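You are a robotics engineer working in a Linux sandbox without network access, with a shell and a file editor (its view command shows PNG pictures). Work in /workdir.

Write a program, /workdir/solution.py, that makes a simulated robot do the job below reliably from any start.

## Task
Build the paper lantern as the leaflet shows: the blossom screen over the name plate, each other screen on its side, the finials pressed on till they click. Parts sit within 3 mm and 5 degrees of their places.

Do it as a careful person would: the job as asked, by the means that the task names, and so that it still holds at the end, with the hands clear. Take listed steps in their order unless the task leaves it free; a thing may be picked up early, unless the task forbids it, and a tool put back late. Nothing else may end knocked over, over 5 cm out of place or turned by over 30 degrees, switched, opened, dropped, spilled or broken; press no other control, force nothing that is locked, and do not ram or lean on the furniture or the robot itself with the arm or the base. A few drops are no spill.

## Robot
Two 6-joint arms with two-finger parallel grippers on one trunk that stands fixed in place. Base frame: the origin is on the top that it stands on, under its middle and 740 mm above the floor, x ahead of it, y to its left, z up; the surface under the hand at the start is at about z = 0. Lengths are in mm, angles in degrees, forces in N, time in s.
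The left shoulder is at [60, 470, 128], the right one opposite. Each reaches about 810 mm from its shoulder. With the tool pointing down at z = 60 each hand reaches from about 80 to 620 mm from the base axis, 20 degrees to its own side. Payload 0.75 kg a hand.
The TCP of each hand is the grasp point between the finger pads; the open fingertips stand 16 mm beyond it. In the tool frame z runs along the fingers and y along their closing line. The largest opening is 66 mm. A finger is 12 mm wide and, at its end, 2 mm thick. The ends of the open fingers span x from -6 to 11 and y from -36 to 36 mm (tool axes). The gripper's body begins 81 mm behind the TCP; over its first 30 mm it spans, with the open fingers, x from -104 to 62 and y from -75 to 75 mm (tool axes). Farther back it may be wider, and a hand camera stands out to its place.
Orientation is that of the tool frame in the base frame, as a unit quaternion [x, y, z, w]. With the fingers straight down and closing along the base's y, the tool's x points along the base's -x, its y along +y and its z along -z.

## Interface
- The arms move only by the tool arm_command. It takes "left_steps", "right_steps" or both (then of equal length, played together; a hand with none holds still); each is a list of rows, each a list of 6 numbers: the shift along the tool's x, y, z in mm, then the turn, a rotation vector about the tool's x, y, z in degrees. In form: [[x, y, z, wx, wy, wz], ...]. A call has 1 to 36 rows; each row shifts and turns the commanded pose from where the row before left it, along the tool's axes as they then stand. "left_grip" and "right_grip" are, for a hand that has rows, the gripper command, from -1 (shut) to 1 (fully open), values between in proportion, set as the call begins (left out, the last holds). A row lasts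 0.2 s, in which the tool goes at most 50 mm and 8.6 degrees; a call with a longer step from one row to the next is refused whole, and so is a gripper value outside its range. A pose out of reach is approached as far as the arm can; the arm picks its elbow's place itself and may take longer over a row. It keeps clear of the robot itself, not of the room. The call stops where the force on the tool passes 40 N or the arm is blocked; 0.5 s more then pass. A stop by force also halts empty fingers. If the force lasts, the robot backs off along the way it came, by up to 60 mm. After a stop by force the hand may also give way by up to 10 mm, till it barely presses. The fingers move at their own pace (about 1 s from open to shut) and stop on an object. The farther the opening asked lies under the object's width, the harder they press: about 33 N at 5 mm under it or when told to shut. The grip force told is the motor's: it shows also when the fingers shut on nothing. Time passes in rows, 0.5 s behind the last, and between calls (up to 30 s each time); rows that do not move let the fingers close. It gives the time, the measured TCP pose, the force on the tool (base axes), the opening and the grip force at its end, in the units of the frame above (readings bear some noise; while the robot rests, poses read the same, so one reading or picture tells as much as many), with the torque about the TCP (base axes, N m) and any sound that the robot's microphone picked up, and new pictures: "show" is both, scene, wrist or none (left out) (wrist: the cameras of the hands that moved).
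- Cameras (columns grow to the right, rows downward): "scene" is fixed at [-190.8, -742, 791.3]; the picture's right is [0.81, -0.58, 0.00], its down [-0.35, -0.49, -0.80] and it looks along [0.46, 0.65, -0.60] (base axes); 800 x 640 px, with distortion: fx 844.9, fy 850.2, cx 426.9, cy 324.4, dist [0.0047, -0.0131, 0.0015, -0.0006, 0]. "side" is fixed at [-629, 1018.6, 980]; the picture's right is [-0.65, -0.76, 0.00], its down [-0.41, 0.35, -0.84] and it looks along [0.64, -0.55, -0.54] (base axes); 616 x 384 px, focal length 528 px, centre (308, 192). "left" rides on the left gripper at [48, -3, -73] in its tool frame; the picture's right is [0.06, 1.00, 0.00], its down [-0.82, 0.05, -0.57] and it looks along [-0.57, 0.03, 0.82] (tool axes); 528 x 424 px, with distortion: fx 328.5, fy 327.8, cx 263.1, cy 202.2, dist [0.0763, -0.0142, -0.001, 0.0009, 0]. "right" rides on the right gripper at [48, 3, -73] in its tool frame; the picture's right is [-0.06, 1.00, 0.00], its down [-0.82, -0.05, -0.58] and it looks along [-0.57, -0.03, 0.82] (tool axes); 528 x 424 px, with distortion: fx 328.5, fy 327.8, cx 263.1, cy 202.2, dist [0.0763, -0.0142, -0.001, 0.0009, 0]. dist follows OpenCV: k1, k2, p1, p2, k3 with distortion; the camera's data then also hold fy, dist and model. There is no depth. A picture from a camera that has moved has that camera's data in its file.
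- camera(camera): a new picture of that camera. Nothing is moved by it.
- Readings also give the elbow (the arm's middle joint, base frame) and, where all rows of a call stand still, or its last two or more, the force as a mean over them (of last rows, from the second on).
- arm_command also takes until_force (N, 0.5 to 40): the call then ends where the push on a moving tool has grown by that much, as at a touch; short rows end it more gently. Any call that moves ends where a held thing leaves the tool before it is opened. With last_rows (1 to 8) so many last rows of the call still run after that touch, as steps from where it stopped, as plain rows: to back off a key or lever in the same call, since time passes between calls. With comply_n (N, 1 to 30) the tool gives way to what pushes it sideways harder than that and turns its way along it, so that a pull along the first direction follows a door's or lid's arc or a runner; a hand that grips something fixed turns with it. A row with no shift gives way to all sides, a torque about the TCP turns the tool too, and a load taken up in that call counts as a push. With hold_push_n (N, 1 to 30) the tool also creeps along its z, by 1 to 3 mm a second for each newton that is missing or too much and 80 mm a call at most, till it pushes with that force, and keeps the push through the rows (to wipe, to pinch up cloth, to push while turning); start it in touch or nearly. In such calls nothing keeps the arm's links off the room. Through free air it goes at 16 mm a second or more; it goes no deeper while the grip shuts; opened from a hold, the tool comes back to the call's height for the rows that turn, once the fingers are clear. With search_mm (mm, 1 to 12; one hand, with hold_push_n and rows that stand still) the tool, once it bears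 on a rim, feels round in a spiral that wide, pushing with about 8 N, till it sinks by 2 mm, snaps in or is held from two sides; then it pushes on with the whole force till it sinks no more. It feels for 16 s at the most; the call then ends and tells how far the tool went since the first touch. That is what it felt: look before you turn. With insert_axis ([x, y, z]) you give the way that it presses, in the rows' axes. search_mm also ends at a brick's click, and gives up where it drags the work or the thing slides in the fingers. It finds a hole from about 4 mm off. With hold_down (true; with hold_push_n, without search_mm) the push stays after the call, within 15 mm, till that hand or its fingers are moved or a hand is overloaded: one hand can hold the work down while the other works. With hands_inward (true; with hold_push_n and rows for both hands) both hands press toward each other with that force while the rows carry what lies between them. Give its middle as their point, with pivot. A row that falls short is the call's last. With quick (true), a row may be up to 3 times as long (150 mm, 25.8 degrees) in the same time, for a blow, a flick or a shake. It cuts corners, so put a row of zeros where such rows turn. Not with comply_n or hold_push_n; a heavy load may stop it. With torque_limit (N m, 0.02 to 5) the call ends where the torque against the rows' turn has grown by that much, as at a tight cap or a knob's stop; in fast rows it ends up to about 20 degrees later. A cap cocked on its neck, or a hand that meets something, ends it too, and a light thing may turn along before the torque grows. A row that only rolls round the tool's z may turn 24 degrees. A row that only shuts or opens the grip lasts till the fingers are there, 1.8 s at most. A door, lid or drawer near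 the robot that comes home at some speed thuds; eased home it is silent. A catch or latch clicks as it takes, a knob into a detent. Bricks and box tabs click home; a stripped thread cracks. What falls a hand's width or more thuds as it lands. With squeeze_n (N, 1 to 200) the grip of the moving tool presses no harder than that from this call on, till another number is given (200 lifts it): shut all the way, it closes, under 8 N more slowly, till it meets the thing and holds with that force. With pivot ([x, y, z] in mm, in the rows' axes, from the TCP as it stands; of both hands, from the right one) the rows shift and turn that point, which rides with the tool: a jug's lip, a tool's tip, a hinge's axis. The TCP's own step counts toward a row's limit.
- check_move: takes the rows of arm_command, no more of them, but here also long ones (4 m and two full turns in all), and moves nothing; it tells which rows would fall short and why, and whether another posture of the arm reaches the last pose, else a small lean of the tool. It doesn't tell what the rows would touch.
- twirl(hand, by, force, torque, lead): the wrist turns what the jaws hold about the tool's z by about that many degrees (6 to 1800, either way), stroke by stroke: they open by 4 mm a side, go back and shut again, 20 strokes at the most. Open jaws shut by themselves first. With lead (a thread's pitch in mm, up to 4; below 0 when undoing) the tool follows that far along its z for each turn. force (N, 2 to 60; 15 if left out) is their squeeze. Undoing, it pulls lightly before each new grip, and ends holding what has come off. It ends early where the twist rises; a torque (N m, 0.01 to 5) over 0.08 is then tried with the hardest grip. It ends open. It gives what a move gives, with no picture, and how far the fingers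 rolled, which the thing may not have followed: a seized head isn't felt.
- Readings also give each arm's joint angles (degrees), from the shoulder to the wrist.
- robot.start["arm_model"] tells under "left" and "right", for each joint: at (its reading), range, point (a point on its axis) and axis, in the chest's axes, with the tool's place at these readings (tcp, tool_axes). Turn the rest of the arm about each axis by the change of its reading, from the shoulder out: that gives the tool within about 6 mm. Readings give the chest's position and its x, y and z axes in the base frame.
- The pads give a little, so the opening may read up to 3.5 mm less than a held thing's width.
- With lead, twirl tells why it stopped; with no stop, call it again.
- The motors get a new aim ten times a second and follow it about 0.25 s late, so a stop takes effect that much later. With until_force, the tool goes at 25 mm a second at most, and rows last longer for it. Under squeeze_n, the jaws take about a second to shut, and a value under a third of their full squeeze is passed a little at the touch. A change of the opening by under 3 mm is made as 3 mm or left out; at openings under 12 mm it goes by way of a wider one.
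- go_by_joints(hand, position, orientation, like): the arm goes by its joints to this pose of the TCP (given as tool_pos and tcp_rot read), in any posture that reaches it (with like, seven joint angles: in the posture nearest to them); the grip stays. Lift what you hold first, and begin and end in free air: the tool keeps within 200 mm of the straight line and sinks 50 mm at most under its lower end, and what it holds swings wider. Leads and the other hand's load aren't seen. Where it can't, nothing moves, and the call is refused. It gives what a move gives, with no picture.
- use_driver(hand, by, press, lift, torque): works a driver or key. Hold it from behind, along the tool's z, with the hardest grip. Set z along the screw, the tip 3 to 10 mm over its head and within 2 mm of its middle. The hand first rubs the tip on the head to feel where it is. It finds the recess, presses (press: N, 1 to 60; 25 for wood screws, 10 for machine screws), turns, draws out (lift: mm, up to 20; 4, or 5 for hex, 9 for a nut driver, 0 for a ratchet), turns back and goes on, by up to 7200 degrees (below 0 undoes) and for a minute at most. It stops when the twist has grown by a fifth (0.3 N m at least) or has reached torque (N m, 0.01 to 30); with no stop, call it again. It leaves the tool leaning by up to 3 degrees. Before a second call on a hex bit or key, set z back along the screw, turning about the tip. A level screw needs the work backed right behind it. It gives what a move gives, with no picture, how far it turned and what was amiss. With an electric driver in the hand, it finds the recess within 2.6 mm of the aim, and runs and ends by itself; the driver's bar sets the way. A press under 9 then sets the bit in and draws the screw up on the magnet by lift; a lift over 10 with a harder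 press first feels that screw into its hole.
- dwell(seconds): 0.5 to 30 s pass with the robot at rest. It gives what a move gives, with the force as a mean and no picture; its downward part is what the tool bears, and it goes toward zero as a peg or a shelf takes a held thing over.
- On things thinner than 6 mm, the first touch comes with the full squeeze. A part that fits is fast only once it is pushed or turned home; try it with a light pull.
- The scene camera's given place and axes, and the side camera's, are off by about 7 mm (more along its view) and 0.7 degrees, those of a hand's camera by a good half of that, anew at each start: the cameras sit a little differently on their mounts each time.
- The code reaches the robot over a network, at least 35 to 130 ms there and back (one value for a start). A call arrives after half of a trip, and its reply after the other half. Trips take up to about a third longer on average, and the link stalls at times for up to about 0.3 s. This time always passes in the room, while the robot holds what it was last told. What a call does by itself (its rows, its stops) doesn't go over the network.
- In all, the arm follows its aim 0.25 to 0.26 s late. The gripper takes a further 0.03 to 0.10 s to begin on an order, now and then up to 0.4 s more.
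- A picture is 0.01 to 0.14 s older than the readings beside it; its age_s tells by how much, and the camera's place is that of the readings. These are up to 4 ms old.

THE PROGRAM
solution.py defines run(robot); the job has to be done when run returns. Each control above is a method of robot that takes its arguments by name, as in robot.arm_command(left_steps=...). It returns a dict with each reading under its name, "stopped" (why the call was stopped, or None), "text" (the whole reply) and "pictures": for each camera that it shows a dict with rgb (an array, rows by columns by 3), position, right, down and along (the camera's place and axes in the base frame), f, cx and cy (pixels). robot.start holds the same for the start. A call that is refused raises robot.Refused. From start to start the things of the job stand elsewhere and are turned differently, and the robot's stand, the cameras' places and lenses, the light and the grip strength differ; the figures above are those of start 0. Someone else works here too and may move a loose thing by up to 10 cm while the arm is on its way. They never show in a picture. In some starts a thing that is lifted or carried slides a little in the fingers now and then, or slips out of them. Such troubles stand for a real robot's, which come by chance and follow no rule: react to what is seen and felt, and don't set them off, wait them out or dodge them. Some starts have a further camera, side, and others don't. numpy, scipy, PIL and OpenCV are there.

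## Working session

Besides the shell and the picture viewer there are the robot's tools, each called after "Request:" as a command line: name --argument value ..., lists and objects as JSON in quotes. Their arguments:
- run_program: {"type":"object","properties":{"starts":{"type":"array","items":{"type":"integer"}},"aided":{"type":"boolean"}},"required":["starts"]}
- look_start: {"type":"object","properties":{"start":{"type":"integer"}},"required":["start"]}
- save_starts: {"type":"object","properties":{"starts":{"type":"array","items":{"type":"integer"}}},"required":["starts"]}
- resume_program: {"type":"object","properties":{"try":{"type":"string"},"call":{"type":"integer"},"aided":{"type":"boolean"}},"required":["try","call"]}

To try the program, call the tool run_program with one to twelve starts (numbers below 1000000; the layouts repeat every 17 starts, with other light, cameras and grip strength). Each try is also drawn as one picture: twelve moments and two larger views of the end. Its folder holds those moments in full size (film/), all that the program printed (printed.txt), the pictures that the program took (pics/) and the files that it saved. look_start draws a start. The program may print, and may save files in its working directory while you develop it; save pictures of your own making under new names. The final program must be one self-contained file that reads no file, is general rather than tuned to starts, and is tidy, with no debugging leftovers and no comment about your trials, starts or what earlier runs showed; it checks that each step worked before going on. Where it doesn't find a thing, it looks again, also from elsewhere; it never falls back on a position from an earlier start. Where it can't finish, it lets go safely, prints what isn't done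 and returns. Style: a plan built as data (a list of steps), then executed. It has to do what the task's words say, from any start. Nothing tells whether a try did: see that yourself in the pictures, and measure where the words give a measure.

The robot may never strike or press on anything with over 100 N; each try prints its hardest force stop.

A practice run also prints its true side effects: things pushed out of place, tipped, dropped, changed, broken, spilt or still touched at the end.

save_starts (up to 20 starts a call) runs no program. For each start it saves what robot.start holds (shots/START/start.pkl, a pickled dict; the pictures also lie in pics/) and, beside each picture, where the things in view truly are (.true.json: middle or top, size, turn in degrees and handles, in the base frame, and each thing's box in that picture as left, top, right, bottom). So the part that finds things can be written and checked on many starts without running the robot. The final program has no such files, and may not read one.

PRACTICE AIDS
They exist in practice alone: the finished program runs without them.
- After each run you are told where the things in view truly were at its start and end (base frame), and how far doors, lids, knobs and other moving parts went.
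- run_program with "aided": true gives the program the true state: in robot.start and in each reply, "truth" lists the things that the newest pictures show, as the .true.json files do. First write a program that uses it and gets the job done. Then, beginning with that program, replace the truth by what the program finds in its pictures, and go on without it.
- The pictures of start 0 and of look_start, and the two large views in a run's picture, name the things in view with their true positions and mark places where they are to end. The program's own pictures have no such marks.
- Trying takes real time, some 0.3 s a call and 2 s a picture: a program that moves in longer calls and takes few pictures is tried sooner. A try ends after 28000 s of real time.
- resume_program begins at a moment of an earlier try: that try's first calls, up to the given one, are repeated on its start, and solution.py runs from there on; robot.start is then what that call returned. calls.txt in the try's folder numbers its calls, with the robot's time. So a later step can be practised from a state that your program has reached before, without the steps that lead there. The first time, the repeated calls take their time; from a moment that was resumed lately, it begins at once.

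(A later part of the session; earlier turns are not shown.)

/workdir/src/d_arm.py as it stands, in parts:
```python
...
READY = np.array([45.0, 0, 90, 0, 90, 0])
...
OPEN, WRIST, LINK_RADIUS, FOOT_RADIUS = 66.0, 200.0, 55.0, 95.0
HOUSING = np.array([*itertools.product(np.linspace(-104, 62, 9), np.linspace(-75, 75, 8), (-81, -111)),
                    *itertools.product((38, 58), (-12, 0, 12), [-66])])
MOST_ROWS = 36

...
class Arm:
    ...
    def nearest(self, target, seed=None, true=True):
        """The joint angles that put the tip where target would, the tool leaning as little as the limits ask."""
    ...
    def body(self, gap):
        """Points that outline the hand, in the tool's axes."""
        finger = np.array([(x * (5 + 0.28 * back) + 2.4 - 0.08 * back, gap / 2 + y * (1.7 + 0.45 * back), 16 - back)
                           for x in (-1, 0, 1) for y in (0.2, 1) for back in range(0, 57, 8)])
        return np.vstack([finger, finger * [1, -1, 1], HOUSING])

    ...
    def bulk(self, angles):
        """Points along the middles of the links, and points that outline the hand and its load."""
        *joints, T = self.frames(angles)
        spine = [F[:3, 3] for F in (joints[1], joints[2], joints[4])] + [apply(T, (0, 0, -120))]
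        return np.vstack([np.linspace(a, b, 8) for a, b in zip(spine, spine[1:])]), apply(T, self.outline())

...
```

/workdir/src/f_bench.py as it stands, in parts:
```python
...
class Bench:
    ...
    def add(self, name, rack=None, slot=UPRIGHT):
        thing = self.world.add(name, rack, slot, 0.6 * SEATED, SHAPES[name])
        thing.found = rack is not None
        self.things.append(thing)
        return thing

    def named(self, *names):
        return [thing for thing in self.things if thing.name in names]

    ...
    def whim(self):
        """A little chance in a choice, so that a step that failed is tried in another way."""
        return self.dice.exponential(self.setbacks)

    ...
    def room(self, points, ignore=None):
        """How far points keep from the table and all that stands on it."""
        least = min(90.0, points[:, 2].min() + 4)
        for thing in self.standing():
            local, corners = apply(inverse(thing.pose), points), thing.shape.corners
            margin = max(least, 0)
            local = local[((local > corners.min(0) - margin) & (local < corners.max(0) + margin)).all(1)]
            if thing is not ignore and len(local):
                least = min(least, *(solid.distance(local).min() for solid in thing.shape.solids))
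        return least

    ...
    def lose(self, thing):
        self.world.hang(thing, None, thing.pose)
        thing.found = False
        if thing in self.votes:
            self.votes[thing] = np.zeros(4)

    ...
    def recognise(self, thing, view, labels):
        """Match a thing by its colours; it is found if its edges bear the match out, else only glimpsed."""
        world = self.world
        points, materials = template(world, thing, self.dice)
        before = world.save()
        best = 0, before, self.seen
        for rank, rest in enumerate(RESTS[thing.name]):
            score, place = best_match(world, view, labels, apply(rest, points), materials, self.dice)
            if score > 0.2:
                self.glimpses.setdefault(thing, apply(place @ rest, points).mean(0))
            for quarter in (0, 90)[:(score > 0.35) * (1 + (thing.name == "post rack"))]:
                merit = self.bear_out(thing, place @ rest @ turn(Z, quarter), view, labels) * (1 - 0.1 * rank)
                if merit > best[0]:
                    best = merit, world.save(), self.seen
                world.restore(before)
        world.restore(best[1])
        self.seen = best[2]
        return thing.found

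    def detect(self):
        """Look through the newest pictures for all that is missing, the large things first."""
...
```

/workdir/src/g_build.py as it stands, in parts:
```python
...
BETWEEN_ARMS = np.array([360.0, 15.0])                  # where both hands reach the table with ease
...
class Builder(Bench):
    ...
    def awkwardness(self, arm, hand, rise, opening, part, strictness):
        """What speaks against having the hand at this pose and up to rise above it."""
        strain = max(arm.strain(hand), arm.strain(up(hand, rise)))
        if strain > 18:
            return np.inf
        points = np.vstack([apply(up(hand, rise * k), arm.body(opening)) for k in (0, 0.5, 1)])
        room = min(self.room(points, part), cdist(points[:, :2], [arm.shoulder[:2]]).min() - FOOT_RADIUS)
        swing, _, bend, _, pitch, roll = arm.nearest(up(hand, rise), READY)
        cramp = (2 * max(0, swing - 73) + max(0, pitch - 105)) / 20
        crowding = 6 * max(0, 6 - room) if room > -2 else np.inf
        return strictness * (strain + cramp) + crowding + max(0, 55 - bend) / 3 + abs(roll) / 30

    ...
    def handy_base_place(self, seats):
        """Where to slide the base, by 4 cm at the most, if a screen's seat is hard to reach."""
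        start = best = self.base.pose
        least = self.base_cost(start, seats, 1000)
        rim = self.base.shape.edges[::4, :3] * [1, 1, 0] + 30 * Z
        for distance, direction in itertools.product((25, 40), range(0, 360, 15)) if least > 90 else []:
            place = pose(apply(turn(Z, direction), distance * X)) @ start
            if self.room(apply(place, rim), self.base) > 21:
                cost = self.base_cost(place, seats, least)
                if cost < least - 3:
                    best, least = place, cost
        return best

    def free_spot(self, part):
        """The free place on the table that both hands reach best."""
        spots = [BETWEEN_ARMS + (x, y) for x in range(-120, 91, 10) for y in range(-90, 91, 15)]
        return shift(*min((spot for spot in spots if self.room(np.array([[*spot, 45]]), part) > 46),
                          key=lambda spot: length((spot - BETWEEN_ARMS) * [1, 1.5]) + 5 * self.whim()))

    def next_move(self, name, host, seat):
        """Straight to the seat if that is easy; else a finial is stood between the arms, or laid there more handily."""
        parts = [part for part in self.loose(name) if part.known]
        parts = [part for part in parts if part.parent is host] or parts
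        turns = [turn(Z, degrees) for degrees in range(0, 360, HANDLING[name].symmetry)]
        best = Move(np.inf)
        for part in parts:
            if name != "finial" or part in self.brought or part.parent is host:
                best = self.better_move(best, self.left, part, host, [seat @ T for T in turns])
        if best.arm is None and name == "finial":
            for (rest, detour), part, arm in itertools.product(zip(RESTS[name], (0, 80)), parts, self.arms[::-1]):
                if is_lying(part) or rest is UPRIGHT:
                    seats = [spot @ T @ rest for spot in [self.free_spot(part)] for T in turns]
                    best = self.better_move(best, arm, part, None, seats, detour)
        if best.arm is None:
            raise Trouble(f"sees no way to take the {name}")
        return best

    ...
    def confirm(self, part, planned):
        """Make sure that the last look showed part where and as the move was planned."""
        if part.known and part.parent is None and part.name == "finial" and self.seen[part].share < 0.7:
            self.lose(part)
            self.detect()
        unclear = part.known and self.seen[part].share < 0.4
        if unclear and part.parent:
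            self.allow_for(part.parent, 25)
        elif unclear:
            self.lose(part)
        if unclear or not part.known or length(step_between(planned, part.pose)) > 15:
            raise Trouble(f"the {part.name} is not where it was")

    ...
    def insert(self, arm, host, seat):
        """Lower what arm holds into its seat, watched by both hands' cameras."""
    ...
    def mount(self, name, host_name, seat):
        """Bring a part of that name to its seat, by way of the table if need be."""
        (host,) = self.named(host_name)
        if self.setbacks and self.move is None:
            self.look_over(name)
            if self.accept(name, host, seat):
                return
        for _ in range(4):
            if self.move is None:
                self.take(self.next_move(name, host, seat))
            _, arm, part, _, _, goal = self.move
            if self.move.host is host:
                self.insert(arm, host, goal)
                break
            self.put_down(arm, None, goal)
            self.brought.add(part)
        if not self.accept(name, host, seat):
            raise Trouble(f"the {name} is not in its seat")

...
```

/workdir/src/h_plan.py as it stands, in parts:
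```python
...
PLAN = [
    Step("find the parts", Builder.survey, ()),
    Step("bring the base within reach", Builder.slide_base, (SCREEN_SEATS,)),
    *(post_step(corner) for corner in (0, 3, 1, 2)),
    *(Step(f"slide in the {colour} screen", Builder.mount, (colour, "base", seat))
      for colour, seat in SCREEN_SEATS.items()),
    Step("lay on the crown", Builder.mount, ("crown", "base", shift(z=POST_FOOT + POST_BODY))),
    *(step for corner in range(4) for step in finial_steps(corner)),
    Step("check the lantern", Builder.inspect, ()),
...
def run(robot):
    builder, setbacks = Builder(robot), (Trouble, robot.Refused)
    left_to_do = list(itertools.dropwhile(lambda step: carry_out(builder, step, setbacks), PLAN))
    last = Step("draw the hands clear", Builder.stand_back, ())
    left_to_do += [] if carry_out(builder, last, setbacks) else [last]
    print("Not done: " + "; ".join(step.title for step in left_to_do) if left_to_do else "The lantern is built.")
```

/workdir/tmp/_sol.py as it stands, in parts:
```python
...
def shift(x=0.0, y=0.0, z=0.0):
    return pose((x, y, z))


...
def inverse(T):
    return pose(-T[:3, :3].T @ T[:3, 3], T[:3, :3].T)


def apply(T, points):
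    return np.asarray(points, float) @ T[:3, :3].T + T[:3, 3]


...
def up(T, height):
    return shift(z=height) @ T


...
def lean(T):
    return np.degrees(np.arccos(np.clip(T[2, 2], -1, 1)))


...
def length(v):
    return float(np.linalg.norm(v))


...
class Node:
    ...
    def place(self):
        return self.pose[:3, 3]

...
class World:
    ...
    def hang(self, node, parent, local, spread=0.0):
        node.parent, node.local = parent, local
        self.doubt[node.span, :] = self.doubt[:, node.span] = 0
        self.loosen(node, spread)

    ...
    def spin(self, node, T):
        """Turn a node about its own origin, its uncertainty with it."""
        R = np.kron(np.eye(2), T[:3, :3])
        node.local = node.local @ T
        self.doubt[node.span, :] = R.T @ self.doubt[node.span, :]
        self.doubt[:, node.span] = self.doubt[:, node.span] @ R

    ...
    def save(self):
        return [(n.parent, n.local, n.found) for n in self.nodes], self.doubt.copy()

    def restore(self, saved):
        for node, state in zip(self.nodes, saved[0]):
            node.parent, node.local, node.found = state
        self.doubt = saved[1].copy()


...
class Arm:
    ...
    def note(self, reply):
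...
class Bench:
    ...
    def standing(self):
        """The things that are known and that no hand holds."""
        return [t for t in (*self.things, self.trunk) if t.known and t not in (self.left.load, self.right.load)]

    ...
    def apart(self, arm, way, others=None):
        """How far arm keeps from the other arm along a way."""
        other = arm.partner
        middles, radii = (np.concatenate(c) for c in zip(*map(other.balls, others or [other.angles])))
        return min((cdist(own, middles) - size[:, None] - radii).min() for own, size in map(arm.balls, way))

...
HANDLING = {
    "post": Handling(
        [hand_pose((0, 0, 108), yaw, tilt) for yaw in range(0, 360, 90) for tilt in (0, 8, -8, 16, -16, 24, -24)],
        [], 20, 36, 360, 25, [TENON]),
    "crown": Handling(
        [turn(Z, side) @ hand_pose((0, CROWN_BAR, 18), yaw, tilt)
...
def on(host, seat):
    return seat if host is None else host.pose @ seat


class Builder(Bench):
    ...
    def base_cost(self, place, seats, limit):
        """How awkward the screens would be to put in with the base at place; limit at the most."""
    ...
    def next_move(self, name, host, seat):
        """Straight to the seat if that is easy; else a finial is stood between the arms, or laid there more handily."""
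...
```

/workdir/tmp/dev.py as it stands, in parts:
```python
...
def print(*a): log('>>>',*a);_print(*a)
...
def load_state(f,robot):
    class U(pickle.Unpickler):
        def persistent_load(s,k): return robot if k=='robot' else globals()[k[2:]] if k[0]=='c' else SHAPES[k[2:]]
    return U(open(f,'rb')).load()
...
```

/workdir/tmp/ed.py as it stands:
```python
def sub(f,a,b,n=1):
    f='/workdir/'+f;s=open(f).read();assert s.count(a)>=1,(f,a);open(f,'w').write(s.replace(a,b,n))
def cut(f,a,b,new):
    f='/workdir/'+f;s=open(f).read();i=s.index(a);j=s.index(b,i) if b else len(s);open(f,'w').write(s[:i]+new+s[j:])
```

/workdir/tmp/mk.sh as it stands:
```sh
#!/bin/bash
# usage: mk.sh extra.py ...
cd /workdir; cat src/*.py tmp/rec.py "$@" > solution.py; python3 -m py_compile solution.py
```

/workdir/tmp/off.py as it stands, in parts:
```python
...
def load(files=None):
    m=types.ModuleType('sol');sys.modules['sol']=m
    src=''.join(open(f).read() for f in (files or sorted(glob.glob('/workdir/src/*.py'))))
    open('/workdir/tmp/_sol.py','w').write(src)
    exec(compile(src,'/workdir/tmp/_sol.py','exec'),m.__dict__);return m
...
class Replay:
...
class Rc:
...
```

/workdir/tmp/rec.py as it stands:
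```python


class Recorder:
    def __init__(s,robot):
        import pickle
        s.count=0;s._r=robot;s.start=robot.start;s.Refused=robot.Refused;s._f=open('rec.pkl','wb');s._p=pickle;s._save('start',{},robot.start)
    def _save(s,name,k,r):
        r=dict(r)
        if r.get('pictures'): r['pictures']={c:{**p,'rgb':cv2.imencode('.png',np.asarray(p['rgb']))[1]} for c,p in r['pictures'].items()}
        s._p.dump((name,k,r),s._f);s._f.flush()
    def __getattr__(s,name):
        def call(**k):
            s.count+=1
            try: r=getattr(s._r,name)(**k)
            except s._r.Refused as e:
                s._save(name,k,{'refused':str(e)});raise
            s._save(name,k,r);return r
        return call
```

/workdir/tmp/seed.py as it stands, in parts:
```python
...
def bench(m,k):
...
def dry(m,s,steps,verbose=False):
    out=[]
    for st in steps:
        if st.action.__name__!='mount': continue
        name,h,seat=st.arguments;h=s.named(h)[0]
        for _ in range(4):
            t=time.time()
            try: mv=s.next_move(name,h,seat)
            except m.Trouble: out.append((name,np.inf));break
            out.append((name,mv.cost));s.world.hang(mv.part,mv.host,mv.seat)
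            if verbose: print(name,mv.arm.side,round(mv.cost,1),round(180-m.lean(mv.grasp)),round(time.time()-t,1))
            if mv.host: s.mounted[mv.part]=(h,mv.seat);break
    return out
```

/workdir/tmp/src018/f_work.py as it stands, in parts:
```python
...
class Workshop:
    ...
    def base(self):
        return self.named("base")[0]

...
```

```bash
cd /workdir && cat > tmp/t25.py <<'E'
from off import *
m=load(sorted(glob.glob('/workdir/src/*.py'))+['/workdir/tmp/rec.py','/workdir/tmp/dev.py'])
class R0: start=None;Refused=Exception
m.Recorder=Rc
r=Replay('026_start11')
b,i=m.load_state('/workdir/runs/026_start11/state621.pkl',Rc(r))
for i in (102,103,104,105):
    n,k,rr=r.R[i]
    if n=='camera': continue
    print(i,rr['right_tool_pos'],rr['right_joint angles'],rr['right_ft_force'],rr['right_torque'],rr['left_tool_pos'])
    b.right.note(rr);b.left.note(rr)
    H=b.right.hand.pose
    print(H)
    for t in b.standing():
        if t.parent and t.name in('crown','finial'):
            p=m.apply(m.inverse(H)@t.pose,t.shape.edges[:,:3])
            j=np.argmin(np.linalg.norm(p[:,:2],axis=1));print(t.name,p[j])
    print('apart',b.apart(b.right,[b.right.angles]),b.left.hand.place)
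    P=m.apply(m.inverse(H)@b.crown.pose,[(x,y,12) for x in(-79,79) for y in (-79,79)]);print(P)
    print(m.apply(m.inverse(H)@b.crown.pose,[(x,y,23) for x in(-62,62) for y in (-62,62)]))
E
python3 tmp/t25.py
```

```text
103 [397.1, 14.9, 88.3] [50.2, 48.2, 0.0, 42.5, 14.9, 82.2, 111.5] [0.8, -3.1, 28.5] [-0.83, 1.79, 0.27] [294.8, 413.2, 260.4]
[[ -0.47   0.88  -0.07 394.36]
 [  0.86   0.47   0.2   15.59]
 [  0.21   0.03  -0.98  78.61]
 [  0.     0.     0.     1.  ]]
crown [ 25.97 -59.32 -62.62]
finial [137.88 -21.84 -49.  ]
apart 289.5629574924982 [296.59 423.13 258.55]
[[  78.87 -209.24  -68.41]
 [ 219.76 -145.88  -35.23]
 [  15.92  -64.6   -77.31]
 [ 156.81   -1.24  -44.13]]
[[  89.62 -186.49  -76.54]
 [ 200.19 -136.77  -50.49]
 [  40.22  -72.97  -83.52]
 [ 150.79  -23.25  -57.48]]
104 [399.3, 15.3, 90.5] [50.0, 47.6, 0.0, 43.3, 15.3, 81.0, 111.6] [-1.3, -2.0, 2.7] [-0.15, 0.16, -0.07] [294.5, 413.2, 260.2]
[[ -0.46   0.88  -0.06 396.46]
 [  0.86   0.46   0.22  16.05]
 [  0.23   0.05  -0.97  80.74]
 [  0.     0.     0.     1.  ]]
crown [ 26.28 -60.75 -61.12]
finial [138.34 -24.46 -45.65]
apart 289.9522414388389 [296.32 423.13 258.38]
[[  77.97 -211.02  -68.6 ]
 [ 219.   -149.4   -32.85]
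 [  16.36  -65.72  -76.  ]
 [ 157.38   -4.1   -40.25]]
[[  89.01 -188.25  -76.25]
 [ 199.69 -139.88  -48.2 ]
 [  40.65  -74.21  -82.06]
 [ 151.33  -25.85  -54.  ]]
105 [398.4, 15.7, 90.7] [50.1, 47.6, 0.0, 43.3, 15.3, 81.1, 111.6] [-1.7, -1.6, 1.2] [-0.01, 0.02, -0.05] [294.5, 413.1, 260.1]
[[ -0.46   0.88  -0.07 395.57]
 [  0.86   0.47   0.22  16.44]
 [  0.23   0.05  -0.97  80.94]
 [  0.     0.     0.     1.  ]]
crown [ 26.98 -59.52 -60.71]
finial [137.61 -23.49 -45.6 ]
apart 289.1119133102223 [296.32 423.03 258.28]
[[  77.76 -210.23  -68.48]
 [ 218.62 -148.2   -32.76]
 [  15.74  -65.1   -75.92]
 [ 156.6    -3.07  -40.2 ]]
[[  88.73 -187.42  -76.14]
 [ 199.27 -138.74  -48.1 ]
 [  40.06  -73.53  -81.98]
 [ 150.6   -24.85  -53.95]]
```

View /workdir/runs/026_start11/film.png

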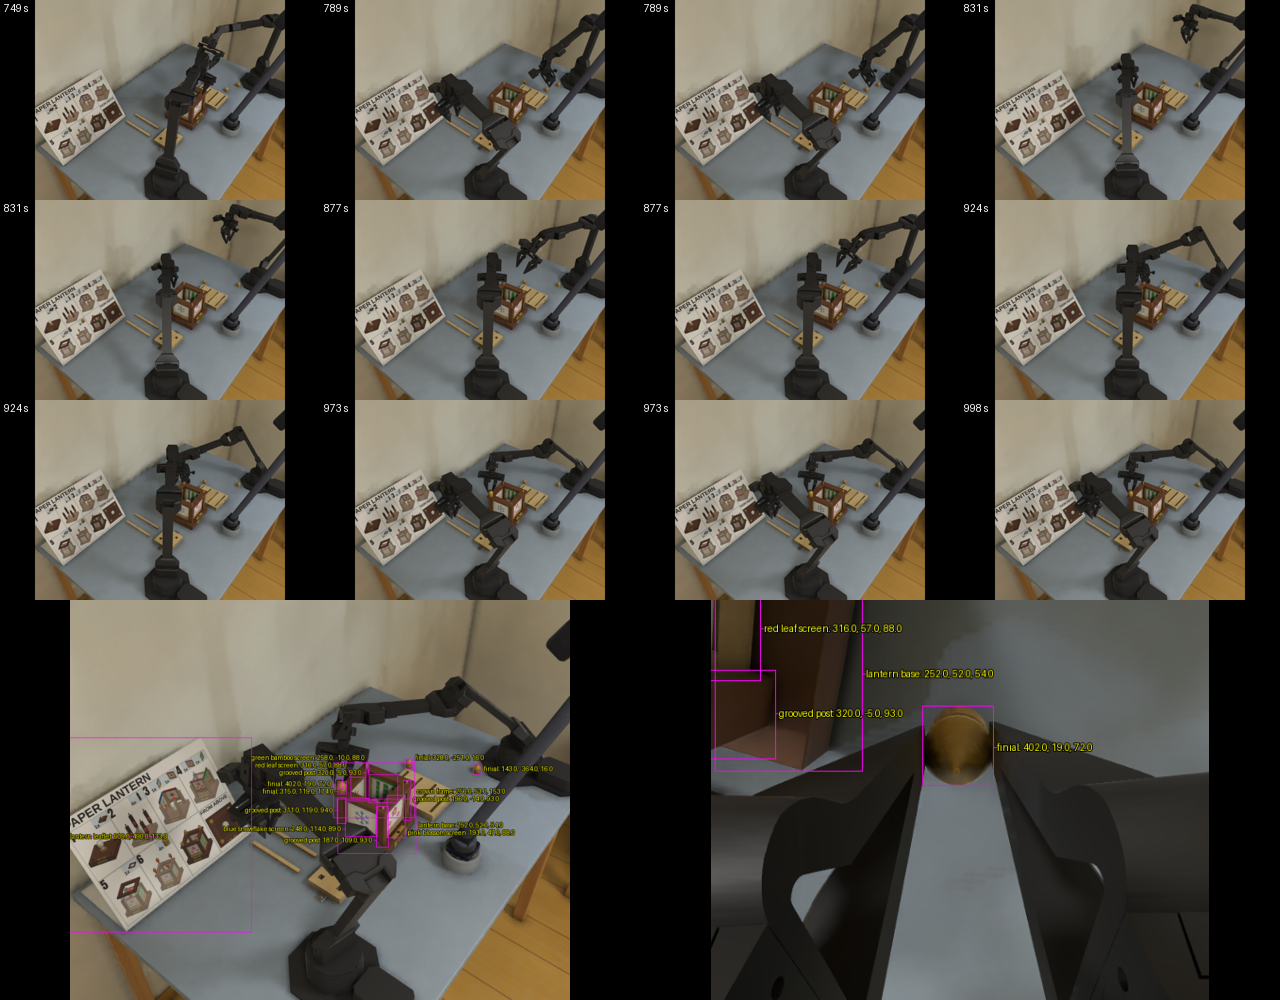

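```bash
cd /workdir && cat > tmp/p27.py <<'E'
from ed import *
cut('src/d_arm.py','HOUSING = ','MOST_ROWS','''HOUSING = np.array([*itertools.product(np.linspace(-110, 70, 10), np.linspace(-83, 83, 9), (-78, -110, -140)),
                    *itertools.product((38, 58), (-12, 0, 12), [-66])])     # the gripper's body, with a margin
''')
sub('src/f_bench.py','least = min(90.0, points[:, 2].min() + 4)','least = min(100.0, points[:, 2].min() + 4)')
cut('src/g_build.py','        points = np.vstack([apply(up(hand, rise * k)','        cramp =','''        points = np.vstack([apply(up(hand, height), arm.body(opening)) for height in range(0, 121, 15)])
        room = min(self.room(points, part), cdist(points[:, :2], [arm.shoulder[:2]]).min() - FOOT_RADIUS,
                   self.room(arm.bulk(arm.nearest(hand, READY))[0], part) - LINK_RADIUS + 10)
        swing, _, bend, _, pitch, roll = arm.nearest(up(hand, rise), READY)
''')
sub('src/g_build.py','What speaks against having the hand at this pose and up to rise above it.','What speaks against bringing the hand down to this pose, true to it over the last rise.')
cut('src/g_build.py','    def free_spot','    def next_move','''    def free_spot(self, part):
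        """The place on the table, clear of low things and well clear of high ones, that both hands reach best."""
        spots = (BETWEEN_ARMS + offset for offset in itertools.product(range(-120, 101, 10), range(-90, 91, 10)))
        spots = sorted(spots, key=lambda spot: 3 * self.whim() + max(
            length(spot - arm.shoulder[:2]) for arm in self.arms))
        return shift(*max(spots, key=lambda spot: min(0, *(
            self.room(np.array([[*spot, height]]), part) - height for height in (45, 95, 150) ))))

''')
sub('src/g_build.py','''max(spots, key=lambda spot: min(0, *(
            self.room(np.array([[*spot, height]]), part) - height for height in (45, 95, 150) ))))''','''max(spots, key=lambda spot: min(0, self.room(np.array([[*spot, 45]]), part) - 46,
                                                      self.room(np.array([[*spot, 150]]), part) - 90)))''')
sub('src/f_bench.py',"view, labels) * (1 - 0.1 * rank)","view, labels) * score ** 2 * 0.9 ** rank")
sub('src/g_build.py','''            self.lose(part)
            self.detect()
''','''            before, seen = self.world.save(), self.seen
            self.lose(part)
            self.detect()
            if not part.known:
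                self.world.restore(before)
                self.seen = seen
''')
sub('src/g_build.py','''                self.insert(arm, host, goal)
''','''                self.insert(arm, host, goal)
                self.world.spin(part, inverse(goal) @ seat)
''')
sub('src/h_plan.py','for corner in range(4) for step in finial_steps','for corner in (2, 3, 0, 1) for step in finial_steps')
sub('src/h_plan.py','(Trouble, robot.Refused)','(Trouble, robot.Refused, ValueError)')
sub('tmp/seed.py',"out.append((name,mv.cost));s.world.hang(mv.part,mv.host,mv.seat)","out.append((name,mv.cost));s.world.hang(mv.part,mv.host,seat if mv.host else mv.seat);s.brought.add(mv.part)")
sub('tmp/seed.py',"round(time.time()-t,1))","round(time.time()-t,1),mv.part.place[:2].round())")
E
cd tmp && python3 p27.py && cat > t26.py <<'E'
from seed import *
m=load()
for k in map(int,sys.argv[1:]):
    s=bench(m,k);t=time.time()
    if k==12: s.named('finial')[3].local=m.shift(200,-300);s.named('finial')[3].found=True
    P=s.handy_base_place(m.SCREEN_SEATS);d=P[:2,3]-s.base.place[:2];s.base.local=P
    o=dry(m,s,m.PLAN[:11]);o2=[]
    for st in m.PLAN[11:]:
        if st.action.__name__=='mount':
            o2.append((s.free_spot(None)[:2,3].astype(int).tolist(),[round(c) if c<1e9 else c for _,c in dry(m,s,[st])]))
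    print(k,d.round(),[round(c) if c<1e9 else c for _,c in o],o2,round(time.time()-t),flush=True)
E
export OMP_NUM_THREADS=1; (python3 t26.py 11 0 1 2 3 4 5 6 7 > o1.txt 2>&1 &  python3 t26.py 12 8 9 10 13 14 15 16 > o2.txt 2>&1; wait); cat o1.txt o2.txt
```

```text
11 [ 0. 40.] [2, 8, 3, 4, 15, 14, 11, 54, 2] [([390, -5], [4, 6]), ([390, -5], [4, 8]), ([390, -5], [4, 5]), ([390, -5], [21, 5])] 58
0 [0. 0.] [3, 19, 3, 22, 9, 11, 10, 39, 2] [([370, -5], [2, 5]), ([370, -5], [2, 14]), ([370, -5], [6, 4]), ([370, -5], [11, 4])] 39
1 [0. 0.] [2, 4, 3, 21, 6, 10, 7, 31, 2] [([410, -5], [4, 5]), ([410, -5], [4, 6]), ([410, -5], [4, 5]), ([410, -5], [4, 5])] 31
2 [0. 0.] [2, 4, 3, 22, 8, 9, 7, 32, 1] [([380, -25], [0, 5]), ([380, -25], [0, 5]), ([380, -25], [0, 4]), ([380, -25], [10, 7])] 33
3 [22. 12.] [4, 2, 3, 1, 13, 14, 11, 41, 2] [([460, -5], [7, 12]), ([460, -5], [8, 12]), ([460, -5], [8, 12]), ([460, -5], [11, 12])] 74
4 [0. 0.] [3, 5, 6, 21, 6, 10, 8, 31, 2] [([390, -5], [4, 7]), ([390, -5], [4, 9]), ([390, -5], [6, 7]), ([390, -5], [7, 7])] 34
5 [0. 0.] [3, 4, 3, 21, 6, 10, 8, 31, 1] [([410, 5], [5, 4]), ([410, 5], [5, 4]), ([410, 5], [5, 4]), ([410, 5], [5, 4])] 33
6 [0. 0.] [3, 4, 3, 21, 6, 10, 8, 31, 2] [([410, -5], [4, 5]), ([410, -5], [4, 6]), ([410, -5], [7, 5]), ([410, -5], [10, 5])] 44
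7 [0. 0.] [3, 19, 3, 21, 9, 10, 8, 33, 2] [([320, 25], [2, 5]), ([320, 25], [2, 13]), ([320, 25], [2, 1]), ([320, 25], [11, 1])] 34
12 [39. 10.] [2, 4, 3, 2, 14, 14, 11, 51, 1] [([420, -5], [4, 7]), ([420, -5], [5, 8]), ([420, -5], [5, 7]), ([420, -5], [9, 7])] 66
8 [0. 0.] [3, 6, 6, 21, 6, 10, 8, 40, 2] [([380, -5], [3, 5]), ([380, -5], [4, 7]), ([380, -5], [4, 5]), ([380, -5], [7, 5])] 30
9 [0. 0.] [2, 9, 5, 22, 8, 9, 17, 30, 1] [([380, -5], [3, 5]), ([380, -5], [4, 8]), ([380, -5], [5, 3]), ([380, -5], [6, 4])] 33
10 [0. 0.] [2, 19, 3, 22, 8, 11, 25, 38, 1] [([370, -5], [2, 6]), ([370, -5], [2, 15]), ([370, -5], [2, 4]), ([370, -5], [9, 3])] 31
13 [0. 0.] [3, 8, 6, 21, 6, 10, 8, 39, 2] [([370, -5], [2, 4]), ([370, -5], [2, 8]), ([370, -5], [3, 4]), ([370, -5], [19, 4])] 34
14 [0. 0.] [3, 7, 6, 21, 6, 10, 8, 40, 2] [([370, 5], [6, 3]), ([370, 5], [6, 14]), ([370, 5], [8, 3]), ([370, 5], [8, 3])] 37
15 [0. 0.] [2, 5, 2, 7, 10, 12, 34, 11, 0] [([430, -5], [5, 8]), ([430, -5], [6, 8]), ([430, -5], [6, 7]), ([430, -5], [6, 7])] 35
16 [0. 0.] [2, 9, 3, 22, 8, 9, 12, 31, 1] [([380, -5], [3, 5]), ([380, -5], [3, 8]), ([380, -5], [4, 4]), ([380, -5], [5, 4])] 30
```

```bash
cd /workdir/tmp && cat > t27.py <<'E'
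from seed import *
m=load()
def parts(s,arm,hand,rise,opening,part):
    strain = max(arm.strain(hand), arm.strain(m.up(hand, rise)))
    pts=np.vstack([m.apply(m.up(hand, h), arm.body(opening)) for h in range(0, 121, 15)]).reshape(9,-1,3)
    return round(strain,1),'fing',round(s.room(pts[:,:96].reshape(-1,3),part)),'hous',round(s.room(pts[:,96:].reshape(-1,3),part)),'link',round(s.room(arm.bulk(arm.nearest(hand,m.READY))[0],part)),arm.nearest(hand,m.READY).round()
for k,d in ((3,(0,0)),(3,(22,12)),(11,(0,40)),(11,(40,0)),(11,(28,28)),(12,(39,10))):
    s=bench(m,k);s.base.local=m.shift(*d)@s.base.local
    print(k,d,round(s.base_cost(s.base.pose,m.SCREEN_SEATS,1000)))
    dry(m,s,m.PLAN[:8])
    for st in m.PLAN[8:10]:
        name,h,seat=st.arguments;mv=s.next_move(name,s.base,seat);H=m.HANDLING[name]
        print('  ',name,round(mv.cost),round(180-m.lean(mv.grasp)),parts(s,mv.arm,m.on(mv.host,mv.seat)@mv.grasp,H.stages[-1]+14,H.opening,mv.part))
        dry(m,s,[st])
E
OMP_NUM_THREADS=1 python3 t27.py
```

```text
3 (0, 0) 93
   pink 11 26 (0.0, 'fing', 6, 'hous', 30, 'link', 80, array([ 69.,  -4., 117.,   8.,  43., -18.]))
   green 53 10 (0.0, 'fing', 8, 'hous', 30, 'link', 90, array([ 74.,  27.,  69., -10.,  83.,  83.]))
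3 (22, 12) 79
   pink 11 26 (0.0, 'fing', 6, 'hous', 30, 'link', 80, array([ 64.,  -5., 117.,  11.,  43., -24.]))
   green 41 18 (0.0, 'fing', 6, 'hous', 29, 'link', 86, array([ 74.,  25.,  73., -18.,  79.,  85.]))
11 (0, 40) 94
   pink 11 26 (0.0, 'fing', 6, 'hous', 30, 'link', 80, array([ 73., -11., 123.,   9.,  43., -20.]))
   green 54 18 (0.0, 'fing', 6, 'hous', 29, 'link', 86, array([  61.,   30.,   66.,   16.,   92., -117.]))
11 (40, 0) 106
   pink 13 26 (0.0, 'fing', 10, 'hous', 22, 'link', 80, array([ 69.,   0., 111.,  11.,  44., -25.]))
   green 66 10 (0.6, 'fing', 8, 'hous', 30, 'link', 90, array([ 75.,  30.,  64., -10.,  84.,  79.]))
11 (28, 28) 90
   pink 11 26 (0.0, 'fing', 6, 'hous', 30, 'link', 80, array([ 68.,  -7., 120.,  12.,  43., -26.]))
   green 49 10 (0.0, 'fing', 8, 'hous', 30, 'link', 90, array([ 75.,  23.,  75., -10.,  80.,  80.]))
12 (39, 10) 90
   pink 11 26 (0.0, 'fing', 6, 'hous', 30, 'link', 80, array([ 72.,  -7., 120.,   5.,  42., -11.]))
   green 51 10 (0.0, 'fing', 8, 'hous', 30, 'link', 90, array([ 75.,  25.,  73., -10.,  81.,  87.]))
```

```bash
cd /workdir && sed -i 's/if least > 90 else/if least > 110 else/' src/g_build.py && tmp/mk.sh tmp/dev.py && cp solution.py tmp/sol027.py
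```

```text
(no output)
```

Request:
run_program --starts '[28,29,20,17,24,32]' --aided true

```text
start 28: the program ran to its end; ended at 1449 s after 671 calls; force stops 0; side effects: none; picture: runs/027_start28/film.png
truly, at the start (base frame, mm): lantern base middle [211.0, 52.0, 54.0], turned -87.0 degrees; grooved post middle [185.0, 292.0, 81.0], turned -90.0 degrees; grooved post middle [245.0, 292.0, 81.0], turned 0.0 degrees; grooved post middle [185.0, 237.0, 81.0], turned -90.0 degrees; grooved post middle [245.0, 237.0, 81.0], turned 180.0 degrees; pink blossom screen middle [250.0, -145.0, 59.0], turned -90.0 degrees; green bamboo screen middle [150.0, -145.0, 59.0], turned -90.0 degrees; red leaf screen middle [300.0, -145.0, 59.0], turned -90.0 degrees; blue snowflake screen middle [200.0, -145.0, 59.0], turned -90.0 degrees; crown frame middle [391.0, 254.0, 16.0], turned -86.0 degrees; finial middle [328.0, -251.0, 16.0], turned -154.0 degrees; finial middle [143.0, -364.0, 16.0], turned -163.0 degrees; finial middle [389.0, -146.0, 16.0], turned 165.0 degrees; finial middle [179.0, -274.0, 16.0], turned 170.0 degrees; lantern leaflet middle [609.0, 490.0, 133.0], turned -90.0 degrees
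truly, at the end (base frame, mm): lantern base middle [249.0, 52.0, 54.0], turned -85.0 degrees; grooved post middle [306.0, 119.0, 93.0], turned -175.0 degrees; grooved post middle [193.0, -15.0, 93.0], turned 5.0 degrees; grooved post middle [201.0, 98.0, 100.0], turned -87.0 degrees; grooved post middle [316.0, -5.0, 93.0], turned 94.0 degrees; pink blossom screen middle [250.0, -145.0, 59.0], turned -90.0 degrees; green bamboo screen middle [150.0, -145.0, 59.0], turned -90.0 degrees; red leaf screen middle [300.0, -145.0, 59.0], turned -90.0 degrees; blue snowflake screen middle [200.0, -145.0, 59.0], turned -90.0 degrees; crown frame middle [391.0, 254.0, 16.0], turned -86.0 degrees; finial middle [328.0, -251.0, 16.0], turned -154.0 degrees; finial middle [143.0, -364.0, 16.0], turned -163.0 degrees; finial middle [389.0, -146.0, 16.0], turned 165.0 degrees; finial middle [179.0, -274.0, 16.0], turned 170.0 degrees; lantern leaflet middle [609.0, 490.0, 133.0], turned -90.0 degrees
set a post at corner 3: the left arm did not get through: stopped in row 9 (left hand): the held thing left the tool; the commanded pose is now the measured one
set a post at corner 3: sees no way to take the post
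set a post at corner 3: sees no way to take the post
set a post at corner 3: sees no way to take the post
set a post at corner 3: sees no way to take the post
Not done: set a post at corner 3; slide in the blue screen; slide in the red screen; slide in the pink screen; slide in the green screen; lay on the crown; look over the finials; set a finial on pin 3; press home the finial on pin 3; look over the finials; set a finial on pin 4; press home the finial on pin 4; look over the finials; set a finial on pin 1; press home the finial on pin 1; look over the finials; set a finial on pin 2; press home the finial on pin 2; check the lantern

start 29: the program ran to its end; ended at 1213 s after 727 calls; force stops 0; side effects: none; picture: runs/027_start29/film.png
truly, at the start (base frame, mm): lantern base middle [194.0, 72.0, 54.0], turned -80.0 degrees; grooved post middle [185.0, 292.0, 81.0], turned -90.0 degrees; grooved post middle [245.0, 292.0, 81.0], turned 0.0 degrees; grooved post middle [185.0, 237.0, 81.0], turned -90.0 degrees; grooved post middle [245.0, 237.0, 81.0], turned 180.0 degrees; pink blossom screen middle [250.0, -145.0, 59.0], turned -90.0 degrees; green bamboo screen middle [150.0, -145.0, 59.0], turned -90.0 degrees; red leaf screen middle [300.0, -145.0, 59.0], turned -90.0 degrees; blue snowflake screen middle [200.0, -145.0, 59.0], turned -90.0 degrees; crown frame middle [390.0, 285.0, 16.0], turned -93.0 degrees; finial middle [97.0, -182.0, 16.0], turned -170.0 degrees; finial middle [216.0, -292.0, 16.0], turned -159.0 degrees; finial middle [403.0, -147.0, 16.0], turned -177.0 degrees; finial middle [335.0, -282.0, 16.0], turned 159.0 degrees
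truly, at the end (base frame, mm): lantern base middle [235.0, 84.0, 54.0], turned -81.0 degrees; grooved post middle [286.0, 155.0, 93.0], turned -171.0 degrees; grooved post middle [183.0, 13.0, 93.0], turned 8.0 degrees; grooved post middle [164.0, 136.0, 93.0], turned -81.0 degrees; grooved post middle [306.0, 32.0, 93.0], turned 99.0 degrees; pink blossom screen middle [174.0, 75.0, 88.0], turned -81.0 degrees; green bamboo screen middle [244.0, 23.0, 88.0], turned 9.0 degrees; red leaf screen middle [296.0, 94.0, 88.0], turned -81.0 degrees; blue snowflake screen middle [225.0, 145.0, 88.0], turned -171.0 degrees; crown frame middle [235.0, 84.0, 150.0], turned -171.0 degrees; finial middle [287.0, 155.0, 172.0], turned 112.0 degrees; finial middle [183.0, 13.0, 172.0], turned -149.0 degrees; finial middle [306.0, 32.0, 172.0], turned -135.0 degrees; finial middle [164.0, 136.0, 172.0], turned 174.0 degrees; lantern leaflet middle [593.0, 489.0, 133.0], turned -89.0 degrees
set a post at corner 1: the post does not go in
The lantern is built.

start 20: the program ran to its end; ended at 1196 s after 721 calls; force stops 0; side effects: none; picture: runs/027_start20/film.png
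truly, at the start (base frame, mm): lantern base middle [250.0, 71.0, 54.0], turned -82.0 degrees; grooved post middle [185.0, 292.0, 81.0], turned -90.0 degrees; grooved post middle [245.0, 292.0, 81.0], turned 0.0 degrees; grooved post middle [185.0, 237.0, 81.0], turned -90.0 degrees; grooved post middle [245.0, 237.0, 81.0], turned 180.0 degrees; pink blossom screen middle [250.0, -145.0, 59.0], turned -90.0 degrees; green bamboo screen middle [150.0, -145.0, 59.0], turned -90.0 degrees; red leaf screen middle [300.0, -145.0, 59.0], turned -90.0 degrees; blue snowflake screen middle [200.0, -145.0, 59.0], turned -90.0 degrees; crown frame middle [380.0, 285.0, 16.0], turned -91.0 degrees; finial middle [210.0, -276.0, 16.0], turned 170.0 degrees; finial middle [173.0, -319.0, 16.0], turned -167.0 degrees; finial middle [312.0, -246.0, 16.0], turned 174.0 degrees; finial middle [296.0, -341.0, 16.0], turned 163.0 degrees; lantern leaflet middle [595.0, 460.0, 133.0], turned -88.0 degrees
truly, at the end (base frame, mm): lantern base middle [250.0, 71.0, 54.0], turned -82.0 degrees; grooved post middle [302.0, 142.0, 93.0], turned -172.0 degrees; grooved post middle [197.0, 1.0, 93.0], turned 8.0 degrees; grooved post middle [180.0, 124.0, 93.0], turned -81.0 degrees; grooved post middle [320.0, 19.0, 93.0], turned 98.0 degrees; pink blossom screen middle [188.0, 63.0, 88.0], turned -82.0 degrees; green bamboo screen middle [259.0, 10.0, 88.0], turned 8.0 degrees; red leaf screen middle [311.0, 80.0, 88.0], turned -82.0 degrees; blue snowflake screen middle [241.0, 133.0, 88.0], turned -172.0 degrees; crown frame middle [250.0, 71.0, 150.0], turned -172.0 degrees; finial middle [180.0, 124.0, 172.0], turned 170.0 degrees; finial middle [302.0, 142.0, 172.0], turned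 135.0 degrees; finial middle [197.0, 1.0, 172.0], turned -166.0 degrees; finial middle [320.0, 19.0, 172.0], turned -155.0 degrees; lantern leaflet middle [595.0, 460.0, 133.0], turned -88.0 degrees
The lantern is built.

start 17: the program ran to its end; ended at 1242 s after 758 calls; force stops 0; side effects: none; picture: runs/027_start17/film.png
truly, at the start (base frame, mm): lantern base middle [178.0, 100.0, 54.0], turned -102.0 degrees; grooved post middle [185.0, 342.0, 81.0], turned -90.0 degrees; grooved post middle [245.0, 342.0, 81.0], turned 0.0 degrees; grooved post middle [185.0, 287.0, 81.0], turned -90.0 degrees; grooved post middle [245.0, 287.0, 81.0], turned 180.0 degrees; pink blossom screen middle [250.0, -95.0, 59.0], turned -90.0 degrees; green bamboo screen middle [150.0, -95.0, 59.0], turned -90.0 degrees; red leaf screen middle [300.0, -95.0, 59.0], turned -90.0 degrees; blue snowflake screen middle [200.0, -95.0, 59.0], turned -90.0 degrees; crown frame middle [377.0, 334.0, 16.0], turned -68.0 degrees; finial middle [84.0, -112.0, 16.0], turned 144.0 degrees; finial middle [92.0, -251.0, 16.0], turned 173.0 degrees; finial middle [188.0, -207.0, 16.0], turned 150.0 degrees; finial middle [174.0, -293.0, 16.0], turned 179.0 degrees; lantern leaflet middle [609.0, 540.0, 133.0], turned -90.0 degrees
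truly, at the end (base frame, mm): lantern base middle [178.0, 100.0, 54.0], turned -102.0 degrees; grooved post middle [130.0, 174.0, 93.0], turned -102.0 degrees; grooved post middle [104.0, 53.0, 93.0], turned -12.0 degrees; grooved post middle [252.0, 148.0, 93.0], turned 168.0 degrees; grooved post middle [226.0, 27.0, 93.0], turned 78.0 degrees; pink blossom screen middle [117.0, 113.0, 88.0], turned -102.0 degrees; green bamboo screen middle [165.0, 40.0, 88.0], turned 168.0 degrees; red leaf screen middle [239.0, 87.0, 88.0], turned -102.0 degrees; blue snowflake screen middle [191.0, 161.0, 88.0], turned 168.0 degrees; crown frame middle [179.0, 101.0, 150.0], turned 168.0 degrees; finial middle [252.0, 148.0, 172.0], turned 65.0 degrees; finial middle [226.0, 27.0, 172.0], turned 78.0 degrees; finial middle [104.0, 53.0, 172.0], turned 6.0 degrees; finial middle [130.0, 174.0, 172.0], turned 89.0 degrees; lantern leaflet middle [609.0, 540.0, 133.0], turned -90.0 degrees
slide in the green screen: the green does not go in
set a finial on pin 3: the finial is not where it was
The lantern is built.

start 24: the program ran to its end; ended at 1078 s after 664 calls; force stops 0; side effects: none; picture: runs/027_start24/film.png
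truly, at the start (base frame, mm): lantern base middle [168.0, 131.0, 54.0], turned -105.0 degrees; grooved post middle [185.0, 342.0, 81.0], turned -90.0 degrees; grooved post middle [245.0, 342.0, 81.0], turned 0.0 degrees; grooved post middle [185.0, 287.0, 81.0], turned -90.0 degrees; grooved post middle [245.0, 287.0, 81.0], turned 180.0 degrees; pink blossom screen middle [250.0, -95.0, 59.0], turned -90.0 degrees; green bamboo screen middle [150.0, -95.0, 59.0], turned -90.0 degrees; red leaf screen middle [300.0, -95.0, 59.0], turned -90.0 degrees; blue snowflake screen middle [200.0, -95.0, 59.0], turned -90.0 degrees; crown frame middle [382.0, 305.0, 16.0], turned -89.0 degrees; finial middle [104.0, -136.0, 16.0], turned -149.0 degrees; finial middle [222.0, -212.0, 16.0], turned -177.0 degrees; finial middle [358.0, -85.0, 16.0], turned -142.0 degrees; finial middle [382.0, -138.0, 16.0], turned 168.0 degrees; lantern leaflet middle [595.0, 535.0, 133.0], turned -87.0 degrees
truly, at the end (base frame, mm): lantern base middle [168.0, 131.0, 54.0], turned -105.0 degrees; grooved post middle [124.0, 208.0, 93.0], turned -105.0 degrees; grooved post middle [91.0, 88.0, 93.0], turned -15.0 degrees; grooved post middle [244.0, 175.0, 93.0], turned 165.0 degrees; grooved post middle [211.0, 55.0, 93.0], turned 75.0 degrees; pink blossom screen middle [107.0, 147.0, 88.0], turned -105.0 degrees; green bamboo screen middle [151.0, 72.0, 88.0], turned 165.0 degrees; red leaf screen middle [227.0, 114.0, 88.0], turned -105.0 degrees; blue snowflake screen middle [183.0, 191.0, 88.0], turned 164.0 degrees; crown frame middle [167.0, 131.0, 150.0], turned 165.0 degrees; finial middle [244.0, 175.0, 172.0], turned 81.0 degrees; finial middle [91.0, 88.0, 172.0],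 turned 147.0 degrees; finial middle [124.0, 208.0, 172.0], turned -124.0 degrees; finial middle [211.0, 55.0, 172.0], turned 151.0 degrees; lantern leaflet middle [595.0, 535.0, 133.0], turned -87.0 degrees
The lantern is built.

start 32: the program ran to its end; ended at 1063 s after 678 calls; force stops 0; side effects: none; picture: runs/027_start32/film.png
truly, at the start (base frame, mm): lantern base middle [218.0, 103.0, 54.0], turned -71.0 degrees; grooved post middle [235.0, 342.0, 81.0], turned -90.0 degrees; grooved post middle [295.0, 342.0, 81.0], turned 0.0 degrees; grooved post middle [235.0, 287.0, 81.0], turned -90.0 degrees; grooved post middle [295.0, 287.0, 81.0], turned 180.0 degrees; pink blossom screen middle [300.0, -95.0, 59.0], turned -90.0 degrees; green bamboo screen middle [200.0, -95.0, 59.0], turned -90.0 degrees; red leaf screen middle [350.0, -95.0, 59.0], turned -90.0 degrees; blue snowflake screen middle [250.0, -95.0, 59.0], turned -90.0 degrees; crown frame middle [443.0, 315.0, 16.0], turned -103.0 degrees; finial middle [163.0, -204.0, 16.0], turned -159.0 degrees; finial middle [239.0, -231.0, 16.0], turned 173.0 degrees; finial middle [408.0, -202.0, 16.0], turned -146.0 degrees; finial middle [286.0, -279.0, 16.0], turned 148.0 degrees; lantern leaflet middle [659.0, 540.0, 133.0], turned -90.0 degrees
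truly, at the end (base frame, mm): lantern base middle [218.0, 103.0, 54.0], turned -71.0 degrees; grooved post middle [258.0, 182.0, 93.0], turned -161.0 degrees; grooved post middle [179.0, 24.0, 93.0], turned 19.0 degrees; grooved post middle [139.0, 142.0, 93.0], turned -72.0 degrees; grooved post middle [297.0, 64.0, 93.0], turned 109.0 degrees; pink blossom screen middle [159.0, 83.0, 88.0], turned 108.0 degrees; green bamboo screen middle [238.0, 44.0, 88.0], turned -161.0 degrees; red leaf screen middle [277.0, 123.0, 88.0], turned -72.0 degrees; blue snowflake screen middle [198.0, 162.0, 88.0], turned -161.0 degrees; crown frame middle [218.0, 103.0, 150.0], turned -162.0 degrees; finial middle [258.0, 182.0, 172.0], turned -168.0 degrees; finial middle [139.0, 142.0, 172.0], turned 100.0 degrees; finial middle [179.0, 24.0, 172.0], turned -171.0 degrees; finial middle [297.0, 64.0, 172.0], turned 160.0 degrees; lantern leaflet middle [659.0, 540.0, 133.0], turned -90.0 degrees
The lantern is built.
```

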